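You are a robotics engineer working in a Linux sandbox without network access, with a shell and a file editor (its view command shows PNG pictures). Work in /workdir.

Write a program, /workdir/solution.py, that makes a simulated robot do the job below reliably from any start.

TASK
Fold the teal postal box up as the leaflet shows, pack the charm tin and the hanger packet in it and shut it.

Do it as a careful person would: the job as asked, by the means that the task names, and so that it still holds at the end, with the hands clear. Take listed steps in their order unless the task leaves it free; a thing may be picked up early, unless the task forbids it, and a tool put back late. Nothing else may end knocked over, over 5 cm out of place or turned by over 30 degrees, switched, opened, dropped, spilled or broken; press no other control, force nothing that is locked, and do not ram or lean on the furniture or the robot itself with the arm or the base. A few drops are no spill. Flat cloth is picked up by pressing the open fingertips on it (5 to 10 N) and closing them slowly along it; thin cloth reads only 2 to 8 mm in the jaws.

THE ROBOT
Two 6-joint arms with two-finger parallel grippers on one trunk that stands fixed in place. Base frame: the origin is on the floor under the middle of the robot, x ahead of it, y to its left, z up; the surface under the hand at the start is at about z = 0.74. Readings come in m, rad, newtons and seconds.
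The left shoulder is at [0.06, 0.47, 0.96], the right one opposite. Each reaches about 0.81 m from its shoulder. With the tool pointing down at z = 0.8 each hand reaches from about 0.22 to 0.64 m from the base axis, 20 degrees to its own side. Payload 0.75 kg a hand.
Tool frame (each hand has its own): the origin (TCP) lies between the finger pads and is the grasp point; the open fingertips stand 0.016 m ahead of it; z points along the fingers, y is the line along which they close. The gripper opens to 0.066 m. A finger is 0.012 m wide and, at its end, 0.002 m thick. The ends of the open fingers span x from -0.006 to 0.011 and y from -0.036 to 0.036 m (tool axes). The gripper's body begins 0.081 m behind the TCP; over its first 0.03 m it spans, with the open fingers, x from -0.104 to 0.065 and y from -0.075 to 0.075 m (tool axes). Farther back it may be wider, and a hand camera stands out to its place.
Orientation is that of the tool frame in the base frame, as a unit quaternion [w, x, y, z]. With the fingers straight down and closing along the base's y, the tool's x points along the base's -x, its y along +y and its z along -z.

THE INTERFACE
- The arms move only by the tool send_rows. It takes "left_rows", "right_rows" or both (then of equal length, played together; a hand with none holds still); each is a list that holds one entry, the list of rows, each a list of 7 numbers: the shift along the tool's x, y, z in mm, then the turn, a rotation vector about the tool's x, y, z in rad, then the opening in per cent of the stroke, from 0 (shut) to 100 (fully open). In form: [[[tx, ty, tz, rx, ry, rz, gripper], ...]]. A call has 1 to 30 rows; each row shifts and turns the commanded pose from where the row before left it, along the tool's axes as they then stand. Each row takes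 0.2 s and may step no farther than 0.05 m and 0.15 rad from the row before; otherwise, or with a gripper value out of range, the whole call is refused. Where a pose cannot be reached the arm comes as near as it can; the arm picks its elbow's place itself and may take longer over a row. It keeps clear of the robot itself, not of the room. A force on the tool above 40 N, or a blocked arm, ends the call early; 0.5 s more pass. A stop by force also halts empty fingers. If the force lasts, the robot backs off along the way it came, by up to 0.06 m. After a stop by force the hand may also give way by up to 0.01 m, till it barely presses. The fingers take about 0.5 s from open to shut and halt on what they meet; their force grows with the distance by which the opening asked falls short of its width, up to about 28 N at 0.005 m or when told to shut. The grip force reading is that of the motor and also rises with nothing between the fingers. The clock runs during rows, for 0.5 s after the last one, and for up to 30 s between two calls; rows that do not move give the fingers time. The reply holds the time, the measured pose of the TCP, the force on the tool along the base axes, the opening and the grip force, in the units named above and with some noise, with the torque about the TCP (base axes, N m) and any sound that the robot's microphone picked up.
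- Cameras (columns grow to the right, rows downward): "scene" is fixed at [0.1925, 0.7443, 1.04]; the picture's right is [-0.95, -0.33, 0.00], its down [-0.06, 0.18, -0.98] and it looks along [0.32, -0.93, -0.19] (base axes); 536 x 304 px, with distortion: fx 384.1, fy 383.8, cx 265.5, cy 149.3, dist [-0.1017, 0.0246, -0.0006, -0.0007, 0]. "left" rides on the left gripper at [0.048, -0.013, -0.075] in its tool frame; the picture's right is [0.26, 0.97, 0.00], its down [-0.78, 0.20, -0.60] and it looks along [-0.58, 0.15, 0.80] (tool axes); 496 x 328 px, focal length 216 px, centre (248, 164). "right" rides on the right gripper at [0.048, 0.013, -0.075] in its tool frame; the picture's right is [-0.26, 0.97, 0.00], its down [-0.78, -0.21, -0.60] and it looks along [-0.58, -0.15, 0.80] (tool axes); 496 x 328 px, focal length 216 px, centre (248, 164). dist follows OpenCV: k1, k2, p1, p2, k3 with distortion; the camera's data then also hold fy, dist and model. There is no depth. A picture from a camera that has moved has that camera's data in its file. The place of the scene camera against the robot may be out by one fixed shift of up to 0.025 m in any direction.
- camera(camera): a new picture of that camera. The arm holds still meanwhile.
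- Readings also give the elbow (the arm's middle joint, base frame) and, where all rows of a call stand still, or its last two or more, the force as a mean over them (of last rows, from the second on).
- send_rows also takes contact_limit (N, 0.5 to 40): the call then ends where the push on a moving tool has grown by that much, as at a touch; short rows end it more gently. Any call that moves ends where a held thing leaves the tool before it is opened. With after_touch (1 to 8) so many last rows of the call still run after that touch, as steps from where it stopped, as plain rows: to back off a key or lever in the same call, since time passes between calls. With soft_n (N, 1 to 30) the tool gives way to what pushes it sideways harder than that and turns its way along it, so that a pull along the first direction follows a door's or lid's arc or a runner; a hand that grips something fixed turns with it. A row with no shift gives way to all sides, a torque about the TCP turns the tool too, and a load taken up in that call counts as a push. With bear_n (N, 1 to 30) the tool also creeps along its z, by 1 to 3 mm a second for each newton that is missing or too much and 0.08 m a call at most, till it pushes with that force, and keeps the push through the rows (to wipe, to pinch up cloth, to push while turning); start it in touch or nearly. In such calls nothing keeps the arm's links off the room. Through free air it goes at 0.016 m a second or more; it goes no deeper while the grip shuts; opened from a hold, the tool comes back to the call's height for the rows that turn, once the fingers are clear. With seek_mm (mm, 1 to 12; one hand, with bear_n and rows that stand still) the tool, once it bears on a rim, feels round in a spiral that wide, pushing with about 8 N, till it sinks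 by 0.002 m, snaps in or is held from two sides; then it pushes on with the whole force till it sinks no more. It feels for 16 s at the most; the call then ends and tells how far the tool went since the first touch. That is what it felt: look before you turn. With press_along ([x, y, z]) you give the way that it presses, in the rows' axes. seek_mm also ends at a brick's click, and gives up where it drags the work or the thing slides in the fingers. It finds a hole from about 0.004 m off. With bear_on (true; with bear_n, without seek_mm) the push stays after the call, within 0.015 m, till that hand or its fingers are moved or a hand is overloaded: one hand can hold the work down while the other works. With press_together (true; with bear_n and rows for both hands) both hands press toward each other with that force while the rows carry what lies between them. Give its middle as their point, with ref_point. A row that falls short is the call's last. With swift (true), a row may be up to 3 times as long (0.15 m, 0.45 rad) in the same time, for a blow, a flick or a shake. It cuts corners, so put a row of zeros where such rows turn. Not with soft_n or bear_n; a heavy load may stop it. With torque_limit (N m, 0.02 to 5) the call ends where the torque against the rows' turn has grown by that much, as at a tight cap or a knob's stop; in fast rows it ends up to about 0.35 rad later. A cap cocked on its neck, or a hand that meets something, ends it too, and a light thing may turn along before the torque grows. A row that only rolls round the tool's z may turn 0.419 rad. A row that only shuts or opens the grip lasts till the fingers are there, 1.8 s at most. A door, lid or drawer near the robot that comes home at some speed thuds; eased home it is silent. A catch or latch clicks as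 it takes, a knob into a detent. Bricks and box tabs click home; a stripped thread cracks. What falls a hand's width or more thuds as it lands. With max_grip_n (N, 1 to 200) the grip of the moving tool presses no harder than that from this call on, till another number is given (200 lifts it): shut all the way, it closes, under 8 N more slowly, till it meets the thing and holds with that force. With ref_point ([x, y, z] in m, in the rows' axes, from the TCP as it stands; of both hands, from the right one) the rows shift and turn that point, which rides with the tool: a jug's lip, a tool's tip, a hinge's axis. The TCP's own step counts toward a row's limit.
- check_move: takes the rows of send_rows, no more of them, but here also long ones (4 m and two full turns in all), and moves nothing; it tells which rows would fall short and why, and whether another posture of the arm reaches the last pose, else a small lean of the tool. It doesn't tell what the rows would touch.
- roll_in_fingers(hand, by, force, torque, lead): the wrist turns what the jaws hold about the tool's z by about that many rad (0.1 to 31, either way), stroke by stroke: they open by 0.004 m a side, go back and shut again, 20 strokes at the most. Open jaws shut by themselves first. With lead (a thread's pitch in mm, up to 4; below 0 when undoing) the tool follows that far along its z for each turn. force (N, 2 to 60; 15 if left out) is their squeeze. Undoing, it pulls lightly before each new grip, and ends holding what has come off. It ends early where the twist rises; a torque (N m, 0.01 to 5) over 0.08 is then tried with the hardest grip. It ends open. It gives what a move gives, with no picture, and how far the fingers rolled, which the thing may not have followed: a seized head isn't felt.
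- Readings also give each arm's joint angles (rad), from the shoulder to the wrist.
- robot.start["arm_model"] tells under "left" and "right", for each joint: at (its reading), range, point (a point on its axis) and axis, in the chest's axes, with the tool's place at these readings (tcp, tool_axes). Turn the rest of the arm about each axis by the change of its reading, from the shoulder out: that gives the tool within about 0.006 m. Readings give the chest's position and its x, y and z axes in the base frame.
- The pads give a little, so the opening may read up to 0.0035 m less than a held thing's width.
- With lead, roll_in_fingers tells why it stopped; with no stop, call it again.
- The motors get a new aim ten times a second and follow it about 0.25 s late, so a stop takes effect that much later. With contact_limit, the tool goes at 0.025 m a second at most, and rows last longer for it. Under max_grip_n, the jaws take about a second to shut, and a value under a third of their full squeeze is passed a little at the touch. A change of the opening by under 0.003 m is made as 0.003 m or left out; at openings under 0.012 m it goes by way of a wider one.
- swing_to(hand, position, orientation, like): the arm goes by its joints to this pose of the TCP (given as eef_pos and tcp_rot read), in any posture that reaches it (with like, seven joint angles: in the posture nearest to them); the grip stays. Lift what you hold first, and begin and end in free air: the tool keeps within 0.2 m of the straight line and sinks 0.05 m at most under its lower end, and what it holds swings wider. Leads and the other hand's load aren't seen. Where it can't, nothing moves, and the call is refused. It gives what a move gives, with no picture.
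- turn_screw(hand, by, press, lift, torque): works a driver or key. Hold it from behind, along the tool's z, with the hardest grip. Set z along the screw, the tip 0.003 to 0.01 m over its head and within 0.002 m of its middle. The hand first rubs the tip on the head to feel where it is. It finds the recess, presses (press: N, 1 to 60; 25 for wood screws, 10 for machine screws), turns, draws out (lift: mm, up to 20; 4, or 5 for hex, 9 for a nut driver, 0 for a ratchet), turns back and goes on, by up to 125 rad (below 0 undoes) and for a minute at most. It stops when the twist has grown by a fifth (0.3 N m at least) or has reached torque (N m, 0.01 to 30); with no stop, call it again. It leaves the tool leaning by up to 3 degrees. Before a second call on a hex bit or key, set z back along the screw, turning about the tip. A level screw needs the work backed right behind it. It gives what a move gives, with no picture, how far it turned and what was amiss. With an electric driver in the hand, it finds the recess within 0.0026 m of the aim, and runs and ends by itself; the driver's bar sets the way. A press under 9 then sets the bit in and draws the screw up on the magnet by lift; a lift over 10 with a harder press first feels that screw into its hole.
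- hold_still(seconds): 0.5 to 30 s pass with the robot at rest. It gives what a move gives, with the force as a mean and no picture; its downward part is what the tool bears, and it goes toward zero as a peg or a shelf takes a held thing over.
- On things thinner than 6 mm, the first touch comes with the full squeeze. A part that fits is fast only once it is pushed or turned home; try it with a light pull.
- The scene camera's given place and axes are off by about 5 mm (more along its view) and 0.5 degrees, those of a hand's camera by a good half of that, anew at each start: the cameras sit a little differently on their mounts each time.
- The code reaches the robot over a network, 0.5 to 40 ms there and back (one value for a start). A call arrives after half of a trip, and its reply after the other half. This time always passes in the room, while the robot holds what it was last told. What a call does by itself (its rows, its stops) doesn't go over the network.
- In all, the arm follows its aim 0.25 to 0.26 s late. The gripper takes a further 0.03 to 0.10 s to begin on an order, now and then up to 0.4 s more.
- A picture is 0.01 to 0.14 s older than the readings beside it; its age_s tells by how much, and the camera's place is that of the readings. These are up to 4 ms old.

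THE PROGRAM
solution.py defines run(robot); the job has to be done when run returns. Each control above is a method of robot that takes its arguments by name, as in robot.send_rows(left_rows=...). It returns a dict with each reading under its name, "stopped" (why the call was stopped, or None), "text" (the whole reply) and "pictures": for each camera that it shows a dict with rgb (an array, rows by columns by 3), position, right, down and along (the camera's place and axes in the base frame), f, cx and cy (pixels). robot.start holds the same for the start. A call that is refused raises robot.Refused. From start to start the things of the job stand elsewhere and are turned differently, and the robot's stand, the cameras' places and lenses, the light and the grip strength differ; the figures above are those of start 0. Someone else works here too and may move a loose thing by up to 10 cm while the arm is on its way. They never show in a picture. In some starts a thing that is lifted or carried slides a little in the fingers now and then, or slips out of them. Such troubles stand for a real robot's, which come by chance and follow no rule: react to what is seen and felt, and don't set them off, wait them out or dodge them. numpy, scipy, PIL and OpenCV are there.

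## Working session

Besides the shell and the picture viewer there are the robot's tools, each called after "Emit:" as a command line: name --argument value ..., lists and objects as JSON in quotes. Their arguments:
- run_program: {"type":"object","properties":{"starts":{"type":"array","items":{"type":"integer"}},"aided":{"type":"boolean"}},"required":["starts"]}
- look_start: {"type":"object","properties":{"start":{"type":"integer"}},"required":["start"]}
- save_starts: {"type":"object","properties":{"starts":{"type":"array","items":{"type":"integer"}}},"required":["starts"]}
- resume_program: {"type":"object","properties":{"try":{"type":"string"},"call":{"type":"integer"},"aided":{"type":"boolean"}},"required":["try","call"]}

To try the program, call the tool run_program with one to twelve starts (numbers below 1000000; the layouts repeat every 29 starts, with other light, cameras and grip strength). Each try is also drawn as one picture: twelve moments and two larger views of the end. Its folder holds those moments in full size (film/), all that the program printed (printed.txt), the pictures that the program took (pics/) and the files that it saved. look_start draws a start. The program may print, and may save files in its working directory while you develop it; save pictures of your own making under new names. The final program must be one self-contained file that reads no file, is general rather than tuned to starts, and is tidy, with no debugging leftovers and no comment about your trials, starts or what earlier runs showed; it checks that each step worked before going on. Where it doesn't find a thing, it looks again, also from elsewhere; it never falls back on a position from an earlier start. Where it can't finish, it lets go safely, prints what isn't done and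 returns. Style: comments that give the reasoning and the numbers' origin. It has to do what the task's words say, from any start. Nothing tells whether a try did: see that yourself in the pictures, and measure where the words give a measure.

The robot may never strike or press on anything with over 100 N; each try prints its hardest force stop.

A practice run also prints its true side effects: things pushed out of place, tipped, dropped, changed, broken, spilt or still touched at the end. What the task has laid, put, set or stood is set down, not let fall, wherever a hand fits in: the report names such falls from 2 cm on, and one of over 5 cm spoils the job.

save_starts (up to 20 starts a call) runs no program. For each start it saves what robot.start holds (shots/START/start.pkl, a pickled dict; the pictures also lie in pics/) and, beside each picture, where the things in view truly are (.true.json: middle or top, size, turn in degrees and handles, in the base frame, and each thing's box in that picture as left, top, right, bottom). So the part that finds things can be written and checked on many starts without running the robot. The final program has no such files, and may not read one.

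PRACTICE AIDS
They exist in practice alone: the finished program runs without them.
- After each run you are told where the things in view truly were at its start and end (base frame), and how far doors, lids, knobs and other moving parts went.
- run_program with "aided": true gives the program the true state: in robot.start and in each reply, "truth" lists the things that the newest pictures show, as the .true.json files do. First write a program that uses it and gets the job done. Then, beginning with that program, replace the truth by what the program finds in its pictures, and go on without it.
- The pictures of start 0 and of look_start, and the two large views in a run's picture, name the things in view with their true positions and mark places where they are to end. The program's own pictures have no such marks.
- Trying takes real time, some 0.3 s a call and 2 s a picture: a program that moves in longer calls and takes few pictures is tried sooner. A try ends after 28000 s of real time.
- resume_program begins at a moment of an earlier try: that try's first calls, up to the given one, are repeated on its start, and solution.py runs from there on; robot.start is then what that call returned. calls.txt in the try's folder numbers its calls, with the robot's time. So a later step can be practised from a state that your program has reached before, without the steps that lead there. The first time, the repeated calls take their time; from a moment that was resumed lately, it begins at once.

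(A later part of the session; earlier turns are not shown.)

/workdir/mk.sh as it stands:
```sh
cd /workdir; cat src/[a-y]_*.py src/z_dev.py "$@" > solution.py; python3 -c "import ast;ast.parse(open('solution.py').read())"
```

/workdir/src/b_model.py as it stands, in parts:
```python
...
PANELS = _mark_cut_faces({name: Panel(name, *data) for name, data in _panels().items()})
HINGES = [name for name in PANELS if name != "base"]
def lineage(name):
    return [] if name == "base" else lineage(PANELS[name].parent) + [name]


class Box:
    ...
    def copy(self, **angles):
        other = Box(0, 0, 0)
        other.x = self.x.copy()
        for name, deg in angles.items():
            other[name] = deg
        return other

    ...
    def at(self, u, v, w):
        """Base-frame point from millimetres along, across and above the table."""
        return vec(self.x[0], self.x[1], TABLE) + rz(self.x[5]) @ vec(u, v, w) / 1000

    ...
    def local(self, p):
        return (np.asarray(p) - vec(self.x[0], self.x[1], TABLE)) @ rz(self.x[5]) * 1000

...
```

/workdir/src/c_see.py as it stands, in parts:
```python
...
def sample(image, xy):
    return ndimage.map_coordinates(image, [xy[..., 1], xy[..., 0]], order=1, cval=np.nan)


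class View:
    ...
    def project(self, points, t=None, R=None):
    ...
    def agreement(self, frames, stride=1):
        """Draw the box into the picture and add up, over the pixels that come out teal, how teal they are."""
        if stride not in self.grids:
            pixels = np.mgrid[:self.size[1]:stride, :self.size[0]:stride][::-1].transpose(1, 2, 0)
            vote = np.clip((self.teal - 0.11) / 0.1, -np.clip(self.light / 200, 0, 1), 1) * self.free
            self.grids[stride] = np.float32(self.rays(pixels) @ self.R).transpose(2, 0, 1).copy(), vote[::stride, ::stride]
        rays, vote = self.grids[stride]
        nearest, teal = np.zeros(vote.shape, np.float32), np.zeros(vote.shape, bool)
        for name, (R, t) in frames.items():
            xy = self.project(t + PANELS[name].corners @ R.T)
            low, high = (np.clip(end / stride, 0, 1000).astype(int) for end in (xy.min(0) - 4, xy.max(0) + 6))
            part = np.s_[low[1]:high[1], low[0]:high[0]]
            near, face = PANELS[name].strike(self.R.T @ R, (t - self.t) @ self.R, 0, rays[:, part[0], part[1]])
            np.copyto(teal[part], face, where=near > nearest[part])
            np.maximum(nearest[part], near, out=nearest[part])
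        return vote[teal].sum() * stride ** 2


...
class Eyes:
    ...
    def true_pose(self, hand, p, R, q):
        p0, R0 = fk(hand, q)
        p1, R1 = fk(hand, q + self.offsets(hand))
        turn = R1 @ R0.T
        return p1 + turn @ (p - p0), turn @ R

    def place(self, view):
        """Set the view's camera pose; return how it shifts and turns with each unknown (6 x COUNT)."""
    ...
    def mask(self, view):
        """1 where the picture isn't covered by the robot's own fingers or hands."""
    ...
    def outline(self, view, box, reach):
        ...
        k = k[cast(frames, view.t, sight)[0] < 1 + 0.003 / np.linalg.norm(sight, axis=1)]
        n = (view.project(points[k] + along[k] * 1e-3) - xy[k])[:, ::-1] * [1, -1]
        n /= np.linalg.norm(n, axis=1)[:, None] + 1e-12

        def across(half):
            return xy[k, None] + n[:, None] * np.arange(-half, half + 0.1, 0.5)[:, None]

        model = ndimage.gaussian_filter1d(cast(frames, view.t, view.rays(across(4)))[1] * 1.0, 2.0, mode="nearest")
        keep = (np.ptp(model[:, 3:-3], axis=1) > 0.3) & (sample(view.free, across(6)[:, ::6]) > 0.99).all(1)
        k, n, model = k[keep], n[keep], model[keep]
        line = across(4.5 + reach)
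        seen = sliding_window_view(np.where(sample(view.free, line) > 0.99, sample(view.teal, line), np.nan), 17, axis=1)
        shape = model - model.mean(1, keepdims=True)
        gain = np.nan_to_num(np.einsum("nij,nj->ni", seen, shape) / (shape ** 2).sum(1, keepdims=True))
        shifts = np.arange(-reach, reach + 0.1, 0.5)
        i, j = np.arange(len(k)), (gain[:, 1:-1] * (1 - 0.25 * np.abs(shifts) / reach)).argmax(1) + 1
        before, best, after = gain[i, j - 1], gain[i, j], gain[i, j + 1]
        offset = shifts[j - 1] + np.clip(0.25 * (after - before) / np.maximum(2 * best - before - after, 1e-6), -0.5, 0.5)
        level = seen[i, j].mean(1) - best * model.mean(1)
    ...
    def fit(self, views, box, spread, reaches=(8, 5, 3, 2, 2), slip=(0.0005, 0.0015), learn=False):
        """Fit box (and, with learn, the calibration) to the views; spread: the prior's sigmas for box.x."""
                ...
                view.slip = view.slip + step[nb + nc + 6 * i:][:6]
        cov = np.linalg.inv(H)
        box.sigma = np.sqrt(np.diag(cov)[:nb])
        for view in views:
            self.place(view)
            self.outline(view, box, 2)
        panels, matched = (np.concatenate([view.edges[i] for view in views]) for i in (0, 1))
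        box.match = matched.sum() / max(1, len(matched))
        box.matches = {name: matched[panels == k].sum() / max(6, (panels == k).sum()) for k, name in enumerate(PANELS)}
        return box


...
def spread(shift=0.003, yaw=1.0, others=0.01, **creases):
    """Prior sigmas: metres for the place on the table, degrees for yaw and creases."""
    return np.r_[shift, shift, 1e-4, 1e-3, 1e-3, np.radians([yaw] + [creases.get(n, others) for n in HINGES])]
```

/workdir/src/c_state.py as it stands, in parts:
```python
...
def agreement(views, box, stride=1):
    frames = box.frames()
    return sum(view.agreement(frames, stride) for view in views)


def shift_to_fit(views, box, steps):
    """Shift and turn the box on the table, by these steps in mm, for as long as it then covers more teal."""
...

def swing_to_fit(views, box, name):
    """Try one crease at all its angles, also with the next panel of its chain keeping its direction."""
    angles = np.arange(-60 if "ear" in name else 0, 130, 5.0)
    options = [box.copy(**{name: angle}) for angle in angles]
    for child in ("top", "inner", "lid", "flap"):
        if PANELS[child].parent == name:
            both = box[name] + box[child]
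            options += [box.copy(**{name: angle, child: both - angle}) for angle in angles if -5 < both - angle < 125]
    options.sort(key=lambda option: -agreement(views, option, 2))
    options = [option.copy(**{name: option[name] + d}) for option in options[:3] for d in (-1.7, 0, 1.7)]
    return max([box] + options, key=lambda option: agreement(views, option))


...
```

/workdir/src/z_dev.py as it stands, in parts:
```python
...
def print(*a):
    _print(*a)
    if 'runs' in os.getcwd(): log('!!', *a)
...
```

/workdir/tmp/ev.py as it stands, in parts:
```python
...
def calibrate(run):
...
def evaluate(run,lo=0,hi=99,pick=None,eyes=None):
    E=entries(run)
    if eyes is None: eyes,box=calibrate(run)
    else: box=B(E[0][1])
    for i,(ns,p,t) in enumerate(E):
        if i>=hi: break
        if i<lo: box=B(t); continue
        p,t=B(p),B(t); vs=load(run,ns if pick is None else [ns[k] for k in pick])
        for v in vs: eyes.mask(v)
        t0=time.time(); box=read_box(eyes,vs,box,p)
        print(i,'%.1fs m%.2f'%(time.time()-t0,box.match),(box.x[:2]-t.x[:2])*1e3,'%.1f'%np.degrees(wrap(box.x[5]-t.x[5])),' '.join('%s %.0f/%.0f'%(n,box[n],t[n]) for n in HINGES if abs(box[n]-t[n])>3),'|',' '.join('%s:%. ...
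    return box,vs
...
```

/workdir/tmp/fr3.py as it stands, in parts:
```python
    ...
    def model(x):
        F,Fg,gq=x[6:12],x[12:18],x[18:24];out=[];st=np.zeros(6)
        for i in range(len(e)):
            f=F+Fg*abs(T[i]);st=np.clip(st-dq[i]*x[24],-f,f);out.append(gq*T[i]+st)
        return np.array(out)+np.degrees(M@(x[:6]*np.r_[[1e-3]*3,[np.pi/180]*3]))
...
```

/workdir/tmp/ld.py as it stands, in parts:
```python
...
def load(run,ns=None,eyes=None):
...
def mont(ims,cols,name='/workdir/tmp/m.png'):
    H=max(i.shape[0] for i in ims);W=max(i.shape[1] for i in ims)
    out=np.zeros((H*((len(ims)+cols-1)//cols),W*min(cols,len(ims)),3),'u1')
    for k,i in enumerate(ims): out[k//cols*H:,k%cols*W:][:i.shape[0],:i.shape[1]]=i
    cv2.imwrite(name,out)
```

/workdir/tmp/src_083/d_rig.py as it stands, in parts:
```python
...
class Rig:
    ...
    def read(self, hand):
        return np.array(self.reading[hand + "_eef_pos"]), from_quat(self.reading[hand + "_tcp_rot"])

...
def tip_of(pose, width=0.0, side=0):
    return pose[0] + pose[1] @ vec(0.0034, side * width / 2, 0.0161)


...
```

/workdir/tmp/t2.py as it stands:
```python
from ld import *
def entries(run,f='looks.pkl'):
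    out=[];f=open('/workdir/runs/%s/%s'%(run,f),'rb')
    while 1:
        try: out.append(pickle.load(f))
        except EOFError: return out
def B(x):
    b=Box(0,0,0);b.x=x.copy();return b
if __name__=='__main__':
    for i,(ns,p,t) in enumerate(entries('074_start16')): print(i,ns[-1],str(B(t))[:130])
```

```bash
cd /workdir/tmp; sed -i 's/,flush=True//' ev.py; export OMP_NUM_THREADS=1 OPENBLAS_NUM_THREADS=1; python3 ev.py 074_start21
```

```text
074_start21 match 0.95 0.93 [7.3 0.2] [ 0.9  0.2 -0.4 -1.6 -2.3 -1.3] [-1.6 -0.1 -0.2  3.1  0.5  4.9] [ 0.9  0.1 -0.4 -1.6 -2.3 -1.4]
0 0.6s m0.92 [7.1 0.5] -0.6  | 
1 1.0s m0.94 [5.7 0. ] 0.0  | 
2 0.7s m0.96 [5.3 0.1] -0.4  | 
3 0.8s m0.96 [ 5.7 -0.7] 0.1 wingL -4/0 | 
4 0.8s m0.86 [ 5.1 -0.1] -0.6 wingL -4/0 | base:0.3
5 0.6s m0.89 [ 5.2 -0.9] -0.1 wingR -3/0 wingL -4/0 | 
6 0.8s m0.92 [ 5.2 -1.4] -0.3 wingR -4/0 wingL -5/0 | 
7 0.8s m0.89 [ 4.9 -0.6] -0.9 wingR -3/0 wingL -4/0 | base:0.2
8 0.9s m0.84 [ 5.5 -0.5] -0.3 wingR -3/0 wingL -5/0 | base:0.0 sideL:0.5
9 0.9s m0.85 [ 5.5 -0.4] -0.3 wingL -4/0 | base:0.2
10 0.8s m0.85 [ 5.1 -0.7] 0.1 wingR -3/0 wingL -4/0 | base:0.3
11 0.7s m0.87 [ 5.  -0.6] 0.1 wingL -4/0 | 
12 1.4s m0.90 [ 5.  -0.6] -0.2 wingR -3/0 wingL -5/0 | 
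13 2.5s m0.82 [ 5.2 -0.2] -0.9 top 9/1 inner -3/1 wingR -3/0 sideL 90/87 wingL -5/0 | base:0.4 front:0.4
14 6.0s m0.72 [ 5.3 -0.5] -0.5 front 90/53 top 121/57 inner 111/38 fearL 93/89 wingL -4/0 | front:0.4 inner:0.3 fearR:0.0 fearL:0.0
15 5.4s m0.75 [ 4.6 -0.1] -0.8 front 51/88 sideR 95/91 fearR 86/89 | front:0.3 top:0.5 fearR:0.3
16 1.3s m0.85 [ 4.  -0.2] 0.0 wingR -3/0 sideL 95/92 wingL -3/0 | front:0.1
17 2.5s m0.81 [ 5.1 -0.9] -0.7 top 40/57 inner 60/41 fearR 85/89 wingR -3/0 sideL 95/92 fearL 86/89 wingL -5/0 | front:0.2
18 5.4s m0.74 [ 4.  -0.6] -0.5 front 50/88 top 61/57 fearL 92/89 | front:0.3 top:0.2 inner:0.4 fearL:0.2
19 3.6s m0.87 [ 3.6 -1.2] -0.4 fearR 81/89 wingR -3/0 sideL 95/92 fearL 83/89 wingL -3/0 | front:0.3 fearL:0.5
20 2.1s m0.84 [5.  0.1] -0.4 top 48/57 inner 53/42 fearR 82/89 fearL 84/89 wingL -3/0 | front:0.1 fearR:0.2
21 1.3s m0.93 [5.  0.5] -0.5  | inner:0.2 fearL:0.0
22 2.3s m0.93 [5.4 0.7] -0.1 inner 61/99 fearR 84/90 | fearL:0.0
23 1.7s m0.93 [ 4.5 -0.2] -0.3 wingR 106/103 | inner:0.2 fearR:0.0 fearL:0.0
24 1.5s m0.92 [5.2 0.3] -0.7 wingR 106/103 wingL -3/0 | fearR:0.0 fearL:0.0
25 1.6s m0.87 [ 4.3 -0.3] -0.7 wingR 106/103 wingL 107/103 | fearR:0.0 fearL:0.0
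26 1.6s m0.89 [ 4.9 -0.2] 0.1 wingR 106/103 wingL 107/103 | inner:0.2 fearR:0.0 fearL:0.0
27 2.9s m0.91 [ 4.4 -0.4] -0.8 inner 78/99 wingR 107/103 wingL 106/103 | fearR:0.0 fearL:0.0
28 2.6s m0.89 [ 5.4 -0.3] -0.2 inner 86/99 wingR 106/103 wingL 106/103 | fearR:0.0 fearL:0.0
29 3.0s m0.89 [ 5.2 -0.3] -0.7 wingR 106/103 wingL 107/103 | inner:0.2 fearR:0.0 fearL:0.0
30 2.0s m0.88 [ 4.8 -0.2] -0.6 wingR 106/103 | inner:0.3 fearR:0.0 fearL:0.0
31 2.3s m0.88 [ 4.5 -0.1] -0.6 inner 88/99 lid 32/29 wingL 106/103 | fearR:0.0 fearL:0.0
32 2.5s m0.89 [4.6 0.1] -0.6 inner 73/99 lid 32/29 wingR 106/103 | fearR:0.0 fearL:0.0
33 3.9s m0.96 [ 5.1 -0.8] -0.5 top 80/85 inner 108/94 lid 92/96 flap 86/83 sideR 95/91 sideL 95/92 bearL 85/89 | inner:0.2 flap:0.0 fearR:0.0 bearR:0.0 fearL:0.3
```

```bash
cd /workdir/tmp; cat > sv.py <<'E'
from ev import *
def show(vs,box,scale=3,half=110,cols=3,dots=True):
    ims=[]
    for v in vs:
        im=cv2.resize((255*(v.rgb[...,::-1]/255.)**0.7).astype('u1'),None,fx=scale,fy=scale,interpolation=cv2.INTER_CUBIC)
        if dots:
          for m,q in zip(*v.edges[1:]): cv2.circle(im,tuple(((q+.5)*scale).astype(int)),1,(0,255,255) if m else (0,0,255),-1)
        c=np.clip(v.project(box.at(0,FOCUS[0],15)),half*0.8,np.array(v.size)-half*0.8)*scale; h=int(half*scale*.8)
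        ims.append(im[int(c[1])-h:int(c[1])+h,int(c[0])-h:int(c[0])+h])
    mont(ims,cols)
FOCUS=[-40]
if __name__=='__main__':
    run=sys.argv[1];i=int(sys.argv[2]); FOCUS[0]=int(sys.argv[3]) if len(sys.argv)>3 else -40
    box,vs=evaluate(run,i,i+1); print(box); show(vs,box)
E
export OMP_NUM_THREADS=1 OPENBLAS_NUM_THREADS=1; python3 sv.py 074_start21 16
```

```text
074_start21 match 0.95 0.93 [7.3 0.2] [ 0.9  0.2 -0.4 -1.6 -2.3 -1.3] [-1.6 -0.1 -0.2  3.1  0.5  4.9] [ 0.9  0.1 -0.4 -1.6 -2.3 -1.4]
16 3.4s m0.85 [ 4.  -0.3] 0.0 top 63/57 inner 36/41 wingR -4/0 sideL 95/92 wingL -5/0 | front:0.1
(0.3640 -0.1163 2.0) front=47 top=63 inner=36 lid=15 sideR=94 fearR=87 bearR=87 wingR=-4 sideL=95 fearL=87 bearL=86 wingL=-5
```

View /workdir/tmp/m.png

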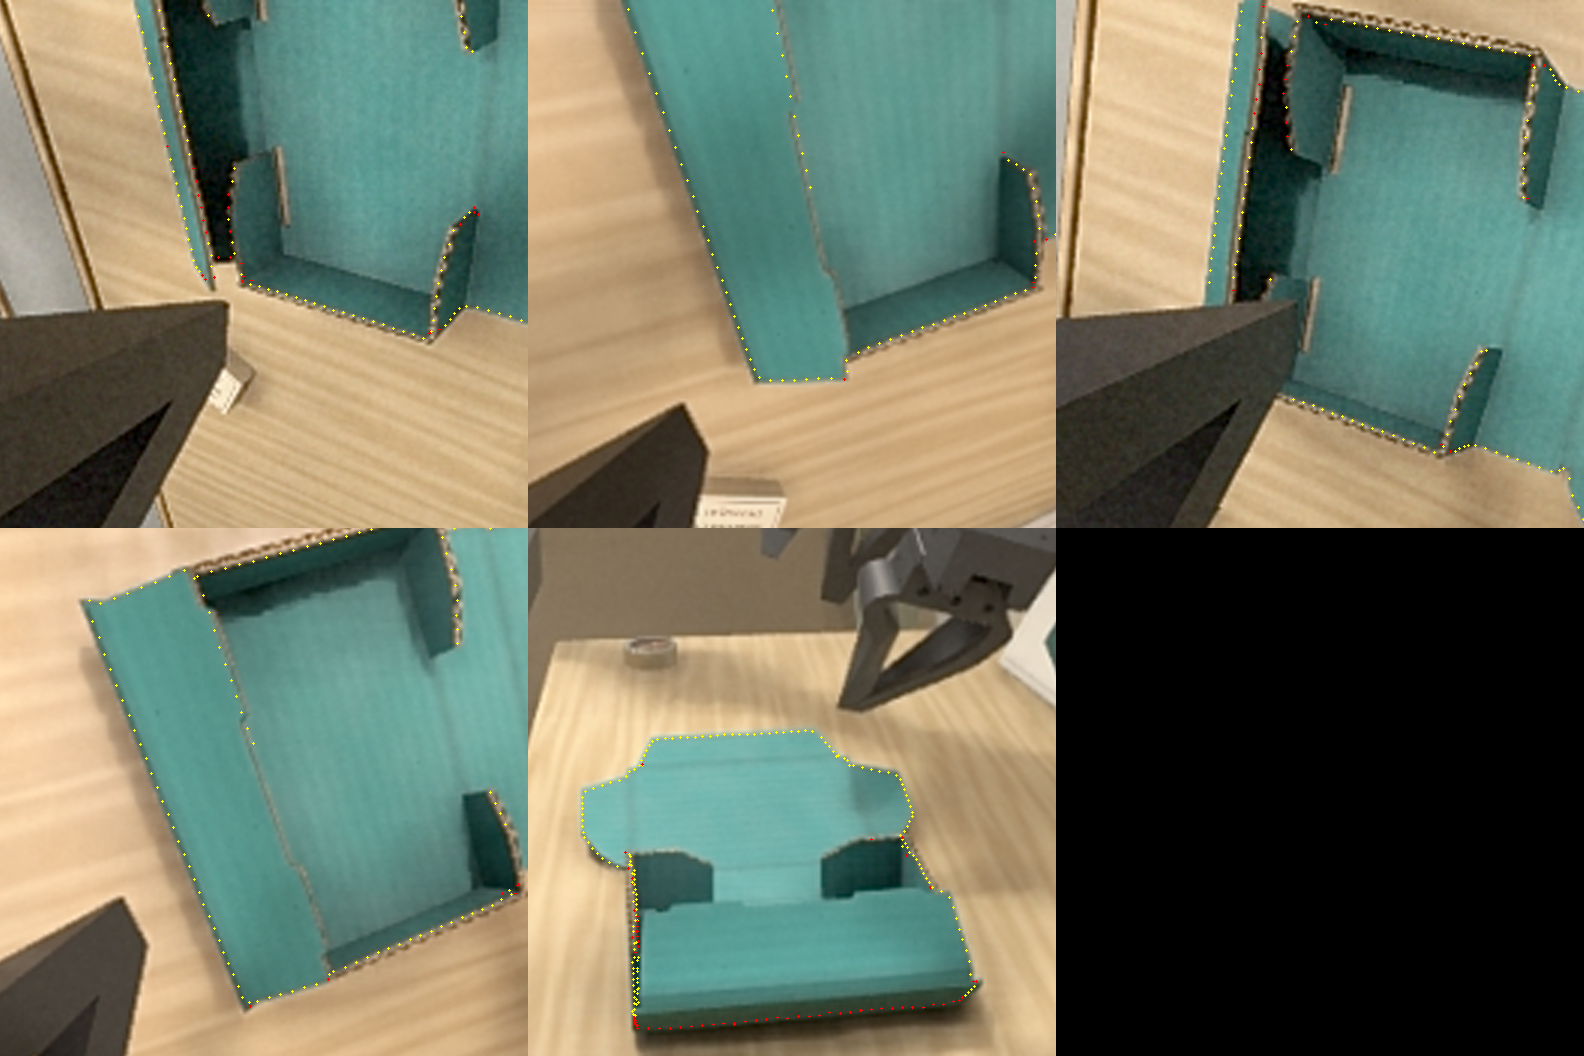

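```bash
cd /workdir; python3 - <<'E'
p='src/c_see.py'; s=open(p).read()
s=s.replace('''        keep = (np.ptp(model[:, 3:-3], axis=1) > 0.3) & (sample(view.free, across(6)[:, ::6]) > 0.99).all(1)
''','''        keep = (np.ptp(model[:, 3:-3], axis=1) > 0.3) & (sample(view.free, across(6)[:, ::6]) > 0.99).all(1)
        keep &= ((sample(view.light, across(4)) < 110) * model).sum(1) < 2
''')
s=s.replace('''matched[panels == k].sum() / max(6, (panels == k).sum()) for k, name in enumerate(PANELS)}''','''(matched[panels == k].sum() + 3) / ((panels == k).sum() + 3) for k, name in enumerate(PANELS)}''')
open(p,'w').write(s)
p='src/c_state.py'; s=open(p).read()
a=s.index('def swing_to_fit')
s=s[:a]+'''RESTS = {"front": [dict(front=f, top=t, inner=i) for f, t, i in ((50, 3, 1), (50, 57, 35), (50, 57, 60), (88, 95, 62), (89, 80, 99))],
         "back": [dict(back=b, lid=l) for b, l in ((0, 14), (17, 27), (35, 40), (52, 55), (87, 70), (87, 95))]}


def swing_to_fit(views, box, name):
    """Try one crease at all its angles, also with the next panel of its chain keeping its direction."""
    angles = np.arange(-60 if "ear" in name else 0, 130, 5.0)
    options = [box.copy(**rest) for rest in RESTS.get(name, [])] + [box.copy(**{name: angle}) for angle in angles]
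    for child in ("top", "inner", "lid", "flap"):
        if PANELS[child].parent == name:
            both = box[name] + box[child]
            options += [box.copy(**{name: angle, child: both - angle}) for angle in angles if -5 < both - angle < 125]
    options.sort(key=lambda option: -agreement(views, option, 2))
    options = [option.copy(**{name: option[name] + d}) for option in options[:3] for d in (-1.7, 0, 1.7)]
    return max([box] + options, key=lambda option: agreement(views, option) + 15 * len(views) * (option is box))


def read_box(eyes, views, before, expected):
    """The box's state after a step that was to take it from before to expected, and may have ended anywhere."""
    def blend(place, share):
        box = place.copy()
        box.x[6:] = before.x[6:] + (expected.x[6:] - before.x[6:]) * share
        return box

    def refine(box):
        untouched = {name: 0.3 for name in HINGES if abs(box[name]) < 1.5 and abs(expected[name]) < 1.5}
        return eyes.fit(views, box, spread(0.005, 2, 3, **untouched), (5, 3, 2, 2))

    box = max((blend(place, share) for place in (before, expected) for share in (0, 0.5, 1)), key=lambda b: agreement(views, b, 4))
    box = shift_to_fit(views, box, (32, 16, 8, 4))
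    box = max((blend(box, share) for share in np.linspace(0, 1, 11)), key=lambda b: agreement(views, b, 2))
    box = refine(shift_to_fit(views, box, (4, 2)))
    doubtful = {name for name in HINGES if abs(box[name] - expected[name]) > 8}
    for _ in range(3):
        doubtful.update(*(lineage(name) for name in HINGES if box.matches[name] < 0.5))
        swung = box
        for name in HINGES:
            if name in doubtful:
                swung = swing_to_fit(views, swung, name)
        if np.abs(swung.x - box.x).max() < 0.05:
            break
        box = refine(swung)
    return box
'''
open(p,'w').write(s)
E
sh mk.sh; cd tmp; export OMP_NUM_THREADS=1 OPENBLAS_NUM_THREADS=1; python3 ev.py 074_start21 12 > o1.txt & python3 ev.py 074_start7 > o2.txt; wait; cat o1.txt o2.txt
```

```text
074_start21 match 0.95 0.93 [7.3 0.2] [ 0.9  0.2 -0.4 -1.6 -2.3 -1.3] [-1.6 -0.1 -0.2  3.1  0.5  4.9] [ 0.9  0.1 -0.4 -1.6 -2.3 -1.4]
12 0.7s m0.90 [ 4.9 -0.3] -0.2  | 
13 0.8s m0.90 [5.2 0.4] -1.0 front 48/51 top 7/1 sideL 90/87 | 
14 8.3s m0.92 [5.4 0.1] -0.5 fearR 70/89 | 
15 1.3s m0.86 [4.8 0.1] -0.7 front 51/88 fearR 70/89 sideL 95/92 | 
16 2.5s m0.92 [ 3.9 -0. ] 0.0 top 60/57 fearR 70/89 sideL 95/92 | 
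17 4.3s m0.90 [ 5.1 -0.4] -0.7 top 49/57 inner 56/41 fearR 79/89 sideL 95/92 | 
18 1.1s m0.83 [ 4.2 -0.4] -0.4 front 50/88 | sideL:0.4
19 1.2s m0.90 [ 3.5 -0.8] -0.4  | sideL:0.4
20 0.6s m0.91 [4.9 0.5] -0.5 top 53/57 inner 48/42 sideL 95/92 | 
21 0.7s m0.94 [4.9 0.5] -0.5  | 
22 0.5s m0.94 [5.4 0.7] -0.1 sideL 95/92 | 
23 0.6s m0.92 [ 4.4 -0.3] -0.2 wingR 106/103 | 
24 0.6s m0.92 [5.1 0.4] -0.7 wingR 106/103 | 
25 0.7s m0.86 [ 4.2 -0.3] -0.8 wingR 106/103 | 
26 0.6s m0.91 [ 4.8 -0.2] 0.2 wingR 106/103 | 
27 1.0s m0.92 [4.4 0.1] -0.8 flap 37/32 wingR 106/103 sideL 95/92 | 
28 1.2s m0.91 [ 5.4 -0.3] -0.2 wingR 106/103 sideL 95/92 | bearR:0.5
29 0.8s m0.90 [ 5.1 -0.4] -0.6 sideL 96/92 | 
30 0.9s m0.88 [ 4.7 -0.3] -0.6 wingR 106/103 sideL 95/92 | 
31 1.1s m0.88 [ 4.5 -0.1] -0.6 sideL 96/92 | bearR:0.4
32 2.1s m0.88 [4.7 0.2] -0.6 lid 32/29 wingR 106/103 sideL 95/92 | bearR:0.4 wingL:0.5
33 1.6s m0.95 [ 5.1 -0.3] -0.5 top 80/85 inner 99/94 lid 92/96 flap 86/83 sideR 94/91 sideL 95/92 | inner:0.4
074_start7 match 0.97 0.94 [3.2 2. ] [-0.2  0.1 -0.1 -0.8  0.1 -0.2] [-0.2  0.1 -0.6  1.7 -0.9 -1.6] [-0.3  0.2 -0.3 -0.8  0.1 -0.2]
0 0.5s m0.95 [2.7 2.5] 0.5  | 
1 0.7s m0.94 [3.  1.8] 0.1  | 
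2 0.7s m0.91 [3.4 2.3] 0.5  | 
3 0.8s m0.87 [2.4 2.3] -0.1  | 
4 0.6s m0.89 [3.2 3.3] 0.4  | 
5 1.2s m0.89 [2.8 2.7] 0.2  | 
6 0.5s m0.89 [3.2 2.2] -0.1  | 
7 0.6s m0.90 [2.8 2.6] -0.1  | 
8 0.7s m0.88 [2.4 2. ] 0.6  | 
9 0.9s m0.89 [2.6 2.1] 0.6  | sideR:0.4
10 0.6s m0.91 [2.8 2.7] 0.6  | 
11 0.7s m0.94 [3.3 1.6] 0.7 top 8/5 | 
12 5.1s m0.92 [2.7 1.7] 0.7 top 38/57 inner 60/37 | 
13 0.6s m0.93 [3.4 2. ] 0.3 top 83/79 | 
14 0.5s m0.92 [3.  1.7] 0.1 top 84/80 | 
15 0.7s m0.93 [2.2 1.4] -0.0  | 
16 0.5s m0.92 [3.4 1.5] 0.0 wingL 106/103 | 
17 0.8s m0.95 [3.  1.6] 0.5  | 
18 1.0s m0.92 [2.7 2.2] 0.5  | 
19 0.7s m0.92 [2.7 1.8] 0.6 flap 64/60 | 
20 3.9s m0.86 [2.  2.2] -0.1 wingL 106/103 | bearL:0.4
21 0.5s m0.87 [3.1 1.3] -0.1  | 
```

```bash
cd /workdir; python3 - <<'E'
p='src/c_see.py'; s=open(p).read()
s=s.replace('''np.clip((self.teal - 0.11) / 0.1, -np.clip(self.light / 200, 0, 1), 1) * self.free''','''np.clip((self.teal - 0.11) / 0.1, -np.clip((self.light - 100) / 100, 0, 1), 1) * self.free''')
open(p,'w').write(s)
E
sh mk.sh; cd tmp; cat > gl.py <<'E'
from ev import *
run=sys.argv[1]
eyes,box=calibrate(run)
L=[(e,0) for e in entries(run)]+[(e,1) for e in entries(run,'glances.pkl')]
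L.sort(key=lambda e:e[0][0][0]); out=''
for (ns,p,t),g in L:
    vs=load(run,ns)
    for v in vs: eyes.mask(v)
    if not g: box=read_box(eyes,vs,box,B(p)); continue
    out='%d'%ns[0]
    for v in vs:
        b=eyes.fit([v],box,spread(0.005,1.5,0.5),(10,6,4,2,2),(0.001,0.003))
        tip=tip_of(eyes.true_pose(v.camera,*v.arms[v.camera][:3]))
        out+=' %s n%d m%.2f d%s'%(v.camera[0],len(v.edges[1]),b.match,(box.at(*b.local(tip))-tip)[:2]*1e3)
    print(out)
E
export OMP_NUM_THREADS=1 OPENBLAS_NUM_THREADS=1; python3 gl.py 074_start21 > o1.txt & python3 gl.py 074_start7 > o2.txt; wait; cat o1.txt o2.txt
```

```text
074_start21 match 0.95 0.93 [7.3 0.2] [ 0.9  0.2 -0.4 -1.6 -2.3 -1.3] [-1.6 -0.1 -0.2  3.1  0.5  4.9] [ 0.9  0.1 -0.4 -1.6 -2.3 -1.4]
77 l n81 m0.78 d[-0.7 -0.1] r n117 m0.76 d[1.1 0.4]
109 l n139 m0.88 d[-0.1 -0.7] r n107 m0.92 d[0.2 0.5]
135 l n33 m1.00 d[ 0.1 -0.3] r n34 m0.91 d[-0.6 -0.5]
162 r n140 m0.87 d[ 0.2 -0.2] l n69 m0.83 d[ 0.9 -0.4]
198 l n75 m0.39 d[-1.1 -3.5]
215 r n142 m0.97 d[ 0.2 -1.5] l n86 m0.98 d[-0.6 -0.1]
244 r n147 m0.99 d[ 0.9 -0.9] l n78 m0.78 d[ 0.1 -0.6]
279 l n46 m0.67 d[-1.7 -2.3]
297 r n64 m0.80 d[-0.1  0. ] l n50 m0.90 d[-1.3 -0.6]
325 r n25 m0.60 d[ 1. -2.] l n72 m0.83 d[-0.6 -0.4]
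353 l n67 m0.48 d[-0.9  0.1] r n75 m0.87 d[-0.3  1. ]
381 l n48 m0.79 d[-0.7  2.2] r n73 m0.86 d[-0.3  0.8]
408 r n85 m0.79 d[ 0.1 -0.4] l n62 m0.92 d[-0.3 -0.3]
438 r n92 m0.96 d[-2.2  1.2] l n42 m0.95 d[0.5 0.8]
475 r n69 m0.65 d[0.1 0.3] l n29 m0.66 d[-0.7 -0. ]
529 r n57 m0.39 d[-1.9  0.4]
547 r n86 m0.87 d[-0.3  0.1] l n22 m0.68 d[-1.2  0.2]
600 r n48 m0.52 d[-0.5  1.1]
619 r n68 m0.65 d[-0.4 -0.4] l n28 m0.71 d[-1.3 -0. ]
668 r n42 m0.88 d[ 0.8 -0.1]
685 l n47 m0.62 d[-0.1  2.3] r n50 m0.96 d[-0.9  0.3]
733 r n39 m0.79 d[ 0.9 -0.2]
750 l n149 m0.93 d[-0.5  0.4] r n39 m0.87 d[-0.7 -0.9]
811 r n35 m0.89 d[ 0.1 -0.9]
829 l n46 m0.91 d[-1.6  1.5] r n20 m0.90 d[ 0.3 -0.5]
900 r n45 m0.89 d[1.7 0.1]
917 l n37 m0.68 d[-1.3 -0.7] r n21 m0.90 d[ 0.4 -1.1]
986 l n39 m0.85 d[ 0.1 -0.4] r n29 m0.90 d[-0.6  0. ]
1076 l n13 m1.00 d[-0.9 -0.2] r n43 m0.88 d[-1.1  0.2]
074_start7 match 0.97 0.94 [3.2 2. ] [-0.2  0.1 -0.1 -0.8  0.1 -0.2] [-0.2  0.1 -0.6  1.7 -0.9 -1.6] [-0.3  0.2 -0.3 -0.8  0.1 -0.2]
75 l n134 m0.86 d[ 0.4 -0.2] r n104 m0.80 d[-0.4  0.7]
105 r n33 m1.00 d[-0.6  0.3] l n50 m0.92 d[0.9 0. ]
131 l n141 m0.87 d[-0.   0.7] r n71 m0.82 d[-0.3  0.4]
167 l n85 m0.71 d[-1.2  2.1]
184 l n160 m0.97 d[0.1 0.3] r n91 m0.98 d[-0.7  0.2]
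218 l n58 m0.66 d[1.4 3.2]
235 l n62 m0.89 d[-0.7 -0.9] r n83 m0.94 d[-0.9  0.4]
263 l n44 m0.77 d[0.5 3. ] r n57 m0.96 d[-0.7  0.2]
290 r n62 m0.76 d[-0.7  0.1] l n97 m0.81 d[-0.4 -0.5]
318 r n51 m0.78 d[-0.3 -1.1] l n64 m0.72 d[-0.2  0. ]
345 l n70 m0.96 d[ 0.6 -1. ] r n59 m0.97 d[-0.2 -0.1]
374 l n66 m0.98 d[-1.6 -0.4] r n35 m0.97 d[0.8 0.6]
411 l n79 m0.66 d[0.1 0.5] r n37 m0.84 d[-0.3 -0.3]
446 l n29 m0.97 d[-0.  -0.5]
463 r n107 m0.80 d[ 0.4 -2.3] l n37 m0.95 d[-0.1 -0.9]
508 l n53 m0.98 d[-0.4 -0.4]
524 r n149 m0.88 d[-0.2  0.1] l n22 m1.00 d[-0.3  0.1]
571 r n61 m1.00 d[-0.6 -0.8] l n20 m0.90 d[0.1 0.7]
618 r n51 m1.00 d[-0.9 -0.1] l n21 m0.86 d[0.3 0.6]
673 r n43 m0.91 d[-0.5  1.2] l n43 m0.70 d[-0.  0.]
```

```bash
cd /workdir; cat src/h_shift.py src/i_pack.py
```

```text
# ---------------------------------------------------------------- sliding the box about
def _press_places():
    places = {("base", 0, -10), ("back", 0, 80), ("lid", 0, 165)}
    for s, tag in ((1, "R"), (-1, "L")):
        places |= {("fear" + tag, s * 96, -72), ("bear" + tag, s * 96, 72), ("wing" + tag, s * 87, 150),
                   ("inner", s * 40, -118), ("flap", s * 40, 206)}
    return sorted(places)


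DRAG = {h: frame(vec(0.1, SIGN[h] * 0.5, -1), x=vec(-1, -SIGN[h], 0)) for h in HANDS}


class Sliding(Work):
    def way_to(self, goal):
        """The blank's poses on the way to goal. It turns about its own middle and keeps off the leaflet's foot."""
        turn = wrap(goal.x[5] - self.box.x[5])
        start, end = self.box.at(0, 42, 0), goal.at(0, 42, 0)
        count = int(max(np.linalg.norm(end - start) / 0.03, abs(turn) / 0.17)) + 1
        stages = [self.box]
        for s in np.arange(1, count + 1) / count:
            stage = self.box.copy()
            stage.x[5] += turn * s
            stage.x[:2] += (start + (end - start) * s - stage.at(0, 42, 0))[:2]
            stage.x[:2] -= self.site.leaflet[1][:2] * max(0, 0.012 - self.site.gap_to_leaflet(stage.corners()))
            stages.append(stage)
        return stages

    def plan_slide(self, stages):
        """The two places to bear on that take the blank farthest along its way, and that part of the way."""
        flat = self.flat_panels()
        places = [(u, v) for name, u, v in _press_places() if name in flat]
        reach = {}
        for h, place in product(HANDS, places):
            reach[h, place] = 0
            for stage in stages:
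                point = stage.at(*place, 2.8)
                if point[0] < 0.28 or self.site.inside(point) < 0.015 \
                        or self.clearance(h, [(tip_pose(point, DRAG[h]), stage, 0.0)], flat) < 0.003:
                    break
                reach[h, place] += 1
        best = None
        for pair in permutations(places, 2):
            apart = np.array([stage.at(*pair[0], 0) - stage.at(*pair[1], 0) for stage in stages])
            n = min(reach["left", pair[0]], reach["right", pair[1]], (list(apart[:, 1] > 0.07) + [False]).index(False))
            length = np.linalg.norm(apart[0])
            if n > 1 and length > 0.08 and (best is None or n + length > best[0]):
                best = n + length, dict(zip(HANDS, pair)), stages[:n]
        if best is None:
            raise Setback("no two places on the blank are in reach")
        return best[1:]

    def slide(self, goal):
        """Drag the blank toward the pose goal with a finger of each hand bearing on it."""
        rig = self.rig
        places, stages = self.plan_slide(self.way_to(goal))
        self.approach({h: tip_pose(self.box.at(*places[h], 2.8), DRAG[h]) for h in HANDS}, dict.fromkeys(HANDS, 0.0))
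        for h in HANDS:
            self.press(h, self.box.at(*places[h], 2.8), DRAG[h], 0.0, 9)
        tips = {h: self.box.local(tip_of(rig.pose(h))) for h in HANDS}
        for self.box in stages[1:]:
            ways = {h: tip_pose(self.box.at(*tips[h]), DRAG[h]) for h in HANDS}
            for h in HANDS:
                rig.arms[h].push = -Z * 9 + unit(ways[h][0] - rig.arms[h].aim[0]) * 5
            rig.move(ways, 0.006)
        for h in HANDS:
            rig.arms[h].aim = rig.pose(h)[0], DRAG[h]
            self.release(h, 0.09)

    def handles(self):
        """Upright walls that can be pinched: panel and place on it, in mm."""
        sides = [("side" + tag, (s * 100, 0, 0)) for tag, s in (("R", 1), ("L", -1)) if 75 < self.box["side" + tag] < 110]
        return [("front", (0, -76, 3.3))] + sides if self.rolled() else sides

    def drag(self, goal):
        """Take the box by an upright wall and slide it to the pose goal."""
        rig = self.rig
        way = self.way_to(goal)

        def stage(box, option):
            (name, point), lean, hand, camera = option
            A = box.frames()[name][0]
            R = frame(-rot(A[:, 2], lean) @ A @ PANELS[name].outward, y=camera * A[:, 2])
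            return tip_pose(box.on(name, *point), R), box, 0.03

        def judge(option):
            return self.clearance(option[2], [stage(box, option) for box in (way[0], way[-1])], [option[0][0], "top", "inner"])

        option = self.choose(product(self.handles(), (0, 25, -25), (self.front_hand, self.lid_hand), (-1, 1)), judge)
        hand, poses = option[2], [stage(box, option)[0] for box in way]
        self.approach({hand: poses[0]}, {hand: 0.03})
        rig.move({hand: poses[0]}, 0.012)
        rig.settle(hand, tries=2)
        rig.grip(hand, 0.0, max_grip_n=12)
        rig.move({hand: poses[1:]}, 0.01, 0.05)
        rig.settle(hand, within=0.002, tries=2)
        rig.grip(hand, 0.03)
        self.box = way[-1]
        self.withdraw(hand)


# ---------------------------------------------------------------- carrying the tin and the packet
def grasp(place, heading, lean):
    """Fingertips 5 mm over a thing's foot; they close across heading, and the hand leans along it."""
    return tip_pose(place + Z * 0.005, rot(Z, heading) @ rot(Y, lean) @ DOWN)


class Packing(Work):
    def plan_carry(self, thing, goals, height, detours=()):
        """Hand, poses from the grasp to the release, and goal for the easiest way that has room."""
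        opening = thing.width + 0.008
        headings = range(0, 360, 30) if thing.round else np.degrees(thing.turn) + vec(0, 180)
        flat, options = self.flat_panels(), []

        def room(hand, place, heading, lean, width):
            return min(self.clearance(hand, [(grasp(place, heading, lean), self.box, width)], flat), 0.006)

        for hand, lean in product(HANDS, (0, 12, -12, 22, -22)):
            picks = {h: room(hand, thing.place, h, lean, STROKE) for h in headings}
            if max(picks.values()) < 0:
                continue
            puts = {(k, h): room(hand, goal, h, lean, opening) for k, goal in enumerate(goals) for h in range(0, 360, 30)}
            for (start, a), ((k, end), b) in product(picks.items(), puts.items()):
                turn = (end - start + 180) % 360 - 180
                if min(a, b) > 0:
                    options.append((abs(lean) / 20 + abs(turn) / 90 + k / 2 - min(a, b) * 500, hand, lean, start, turn, k))

        def stages(option):
            (_, hand, lean, start, turn, k), detour = option
            corners = np.array([thing.place, *detour, goals[k]])
            corners[:, 2] = TABLE + height
            gone = np.r_[0, np.cumsum(np.linalg.norm(np.diff(corners, axis=0), axis=1))] + 1e-6 * np.arange(len(corners))
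            stops = np.union1d(gone, np.linspace(0, gone[-1], int(gone[-1] / 0.03 + abs(turn) / 30) + 2))
            places = np.column_stack([np.interp(stops, gone, column) for column in corners.T])
            turns = turn * stops / gone[-1]
            return [(thing.place, 0), *zip(places, turns), (goals[k], turn)]

        def poses(option):
            return [grasp(place, option[0][3] + turn, option[0][2]) for place, turn in stages(option)]

        def judge(option):
            load = np.vstack([thing.outline(place, thing.turn + np.radians(turn)) for place, turn in stages(option)[1:-1]])
            gap = min(gap_to_box(load, self.box), self.site.gap_to_leaflet(load), gap_to_stand(load)) - 0.003
            return gap - 0.01 if gap < 0 else min(gap, self.clearance(option[0][1], [(p, self.box, opening) for p in poses(option)], flat))

        best = self.choose(product(sorted(options)[:40], [(), *detours]), judge, 0.002)
        return best[0][1], poses(best), goals[best[0][5]], np.radians(best[0][4])

    def hover(self, hand, pose, width):
        rig = self.rig
        above = pose[0] + Z * 0.07, pose[1]
        high = vec(*above[0][:2], max(above[0][2], self.box.corners()[:, 2].max() + 0.04)), pose[1]
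        rig.travel({hand: high, self.other(hand): self.aside(self.other(hand), rig.arms[self.other(hand)].aim)}, {hand: width})
        rig.move({hand: above})

    def holds(self, hand, thing):
        if not -0.005 < self.rig.width(hand) - thing.width < 0.004:
            raise Setback("the %s isn't in the fingers" % thing.name)

    def carry(self, thing, goals, height, detours=()):
        """Take the thing and set it down on one of the goals."""
        rig, self.carried = self.rig, thing
        hand, poses, goal, turn = self.plan_carry(thing, goals, height, detours)
        self.hover(hand, poses[0], STROKE)
        was, was_turned = thing.place, thing.turn
        self.spot(thing, hand)
        change = wrap(2 * (thing.turn - was_turned)) / 2
        if np.linalg.norm(thing.place - was) > 0.015 or abs(change) > 0.3:
            raise Setback("the %s has been moved" % thing.name)
        p, R = tip_pose(thing.place + Z * 0.005, rz(change) @ poses[0][1])
        rig.move({hand: (p + Z * 0.02, R)}, 0.012)
        rig.settle(hand, tries=2)
        rig.move({hand: (p + Z * 0.005, R)}, 0.004)
        if rig.error(hand)[2] > 0.004:
            raise Setback("a finger has come down on the %s" % thing.name)
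        rig.move({hand: (p, R)}, 0.004)
        self.note("at", [hand])
        rig.grip(hand, 0.0, max_grip_n=8)
        self.holds(hand, thing)
        self.note("got %.1f" % (rig.width(hand) * 1000), [hand])
        thing.place = None
        rig.move({hand: poses[1]}, 0.008)
        rig.move({hand: poses[2:-1]}, 0.012, 0.08)
        self.holds(hand, thing)
        p, R = poses[-1]
        rig.settle(hand, tries=1)
        rig.move({hand: (p + Z * 0.008, R)}, 0.006)
        rig.move({hand: (p - Z * 0.001, R)}, 0.002)
        self.note("put", [hand])
        rig.grip(hand, thing.width + 0.008)
        thing.place, thing.turn = goal, thing.turn + turn
        rig.move({hand: (p + Z * 0.05, R)}, 0.008)
        rig.move({hand: (p + Z * 0.07, R)}, widths={hand: STROKE}, rows=2)
        self.carried = None
        self.spot(thing, hand)
        rig.move({hand: (vec(*p[:2], max(p[2] + 0.07, self.box.corners()[:, 2].max() + 0.04)), R)})

    def in_the_way(self, points, stages):
        """How far the points lie inside the ground that the blank sweeps over and that the hands need."""
        x, y = points[..., 0], self.flip * (points[..., 1] - self.middle)
        depth = np.maximum(np.min([x - 0.22, 0.52 - x, y + 0.18, 0.19 - y], axis=0), np.min([x - 0.29, 0.48 - x, y, 0.32 - y], axis=0))
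        for stage in stages:
            u, v, _ = np.moveaxis(stage.local(points), -1, 0) / 1000
            depth = np.maximum(depth, np.min([0.116 - abs(u), v + 0.137, 0.222 - v, (0.288 - abs(u) - abs(v - 0.042) * 1.15) * 0.66], axis=0))
        return depth

    def park(self, thing, stages):
        """Move the thing to the nearest spot of the table where it is out of the way."""
        spots = Plan((0.4, 0), (0.18, 0.44), 0.01, TABLE).points.reshape(-1, 3)
        free = np.minimum(-self.in_the_way(spots, stages) - 0.012, self.site.inside(spots) - 0.012) - thing.radius
        for other in self.things:
            if other is not thing:
                free = np.minimum(free, np.linalg.norm(spots - other.place, axis=1) - 0.095)
        cost = np.linalg.norm(spots - thing.place, axis=1) - 30 * np.minimum(free, 0.003)
        goals = []
        for spot in spots[np.argsort(cost)[:300]]:
            if len(goals) < 4 and all(np.linalg.norm(spot - goal) > 0.06 for goal in goals):
                goals.append(spot)
        self.carry(thing, goals, max(0.028, min(self.box.corners()[:, 2].max() - TABLE + 0.011, 0.051)))

    def packed(self, thing):
        if thing.place is None:
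            return False
        a, v, _ = np.abs(self.box.local(thing.outline(thing.place, thing.turn))).max(0)
        return a < 68 and v < 40

    def pack(self, thing):
        """Set the thing on the box's floor, in the half that the other one leaves free."""
        inside = [self.local(t.place)[0] for t in self.things if t is not thing and self.packed(t)]
        goals = [self.at(a, 1.5, 2.8) for a in (-31, 31) if all(a * b < 0 for b in inside)]
        behind = max(self.local(thing.place)[1], 60)
        detours = [(self.at(a, behind, 0), self.at(a, 15, 0)) for a in (-120, 120)]
        self.carry(thing, goals, 0.051, detours)
```

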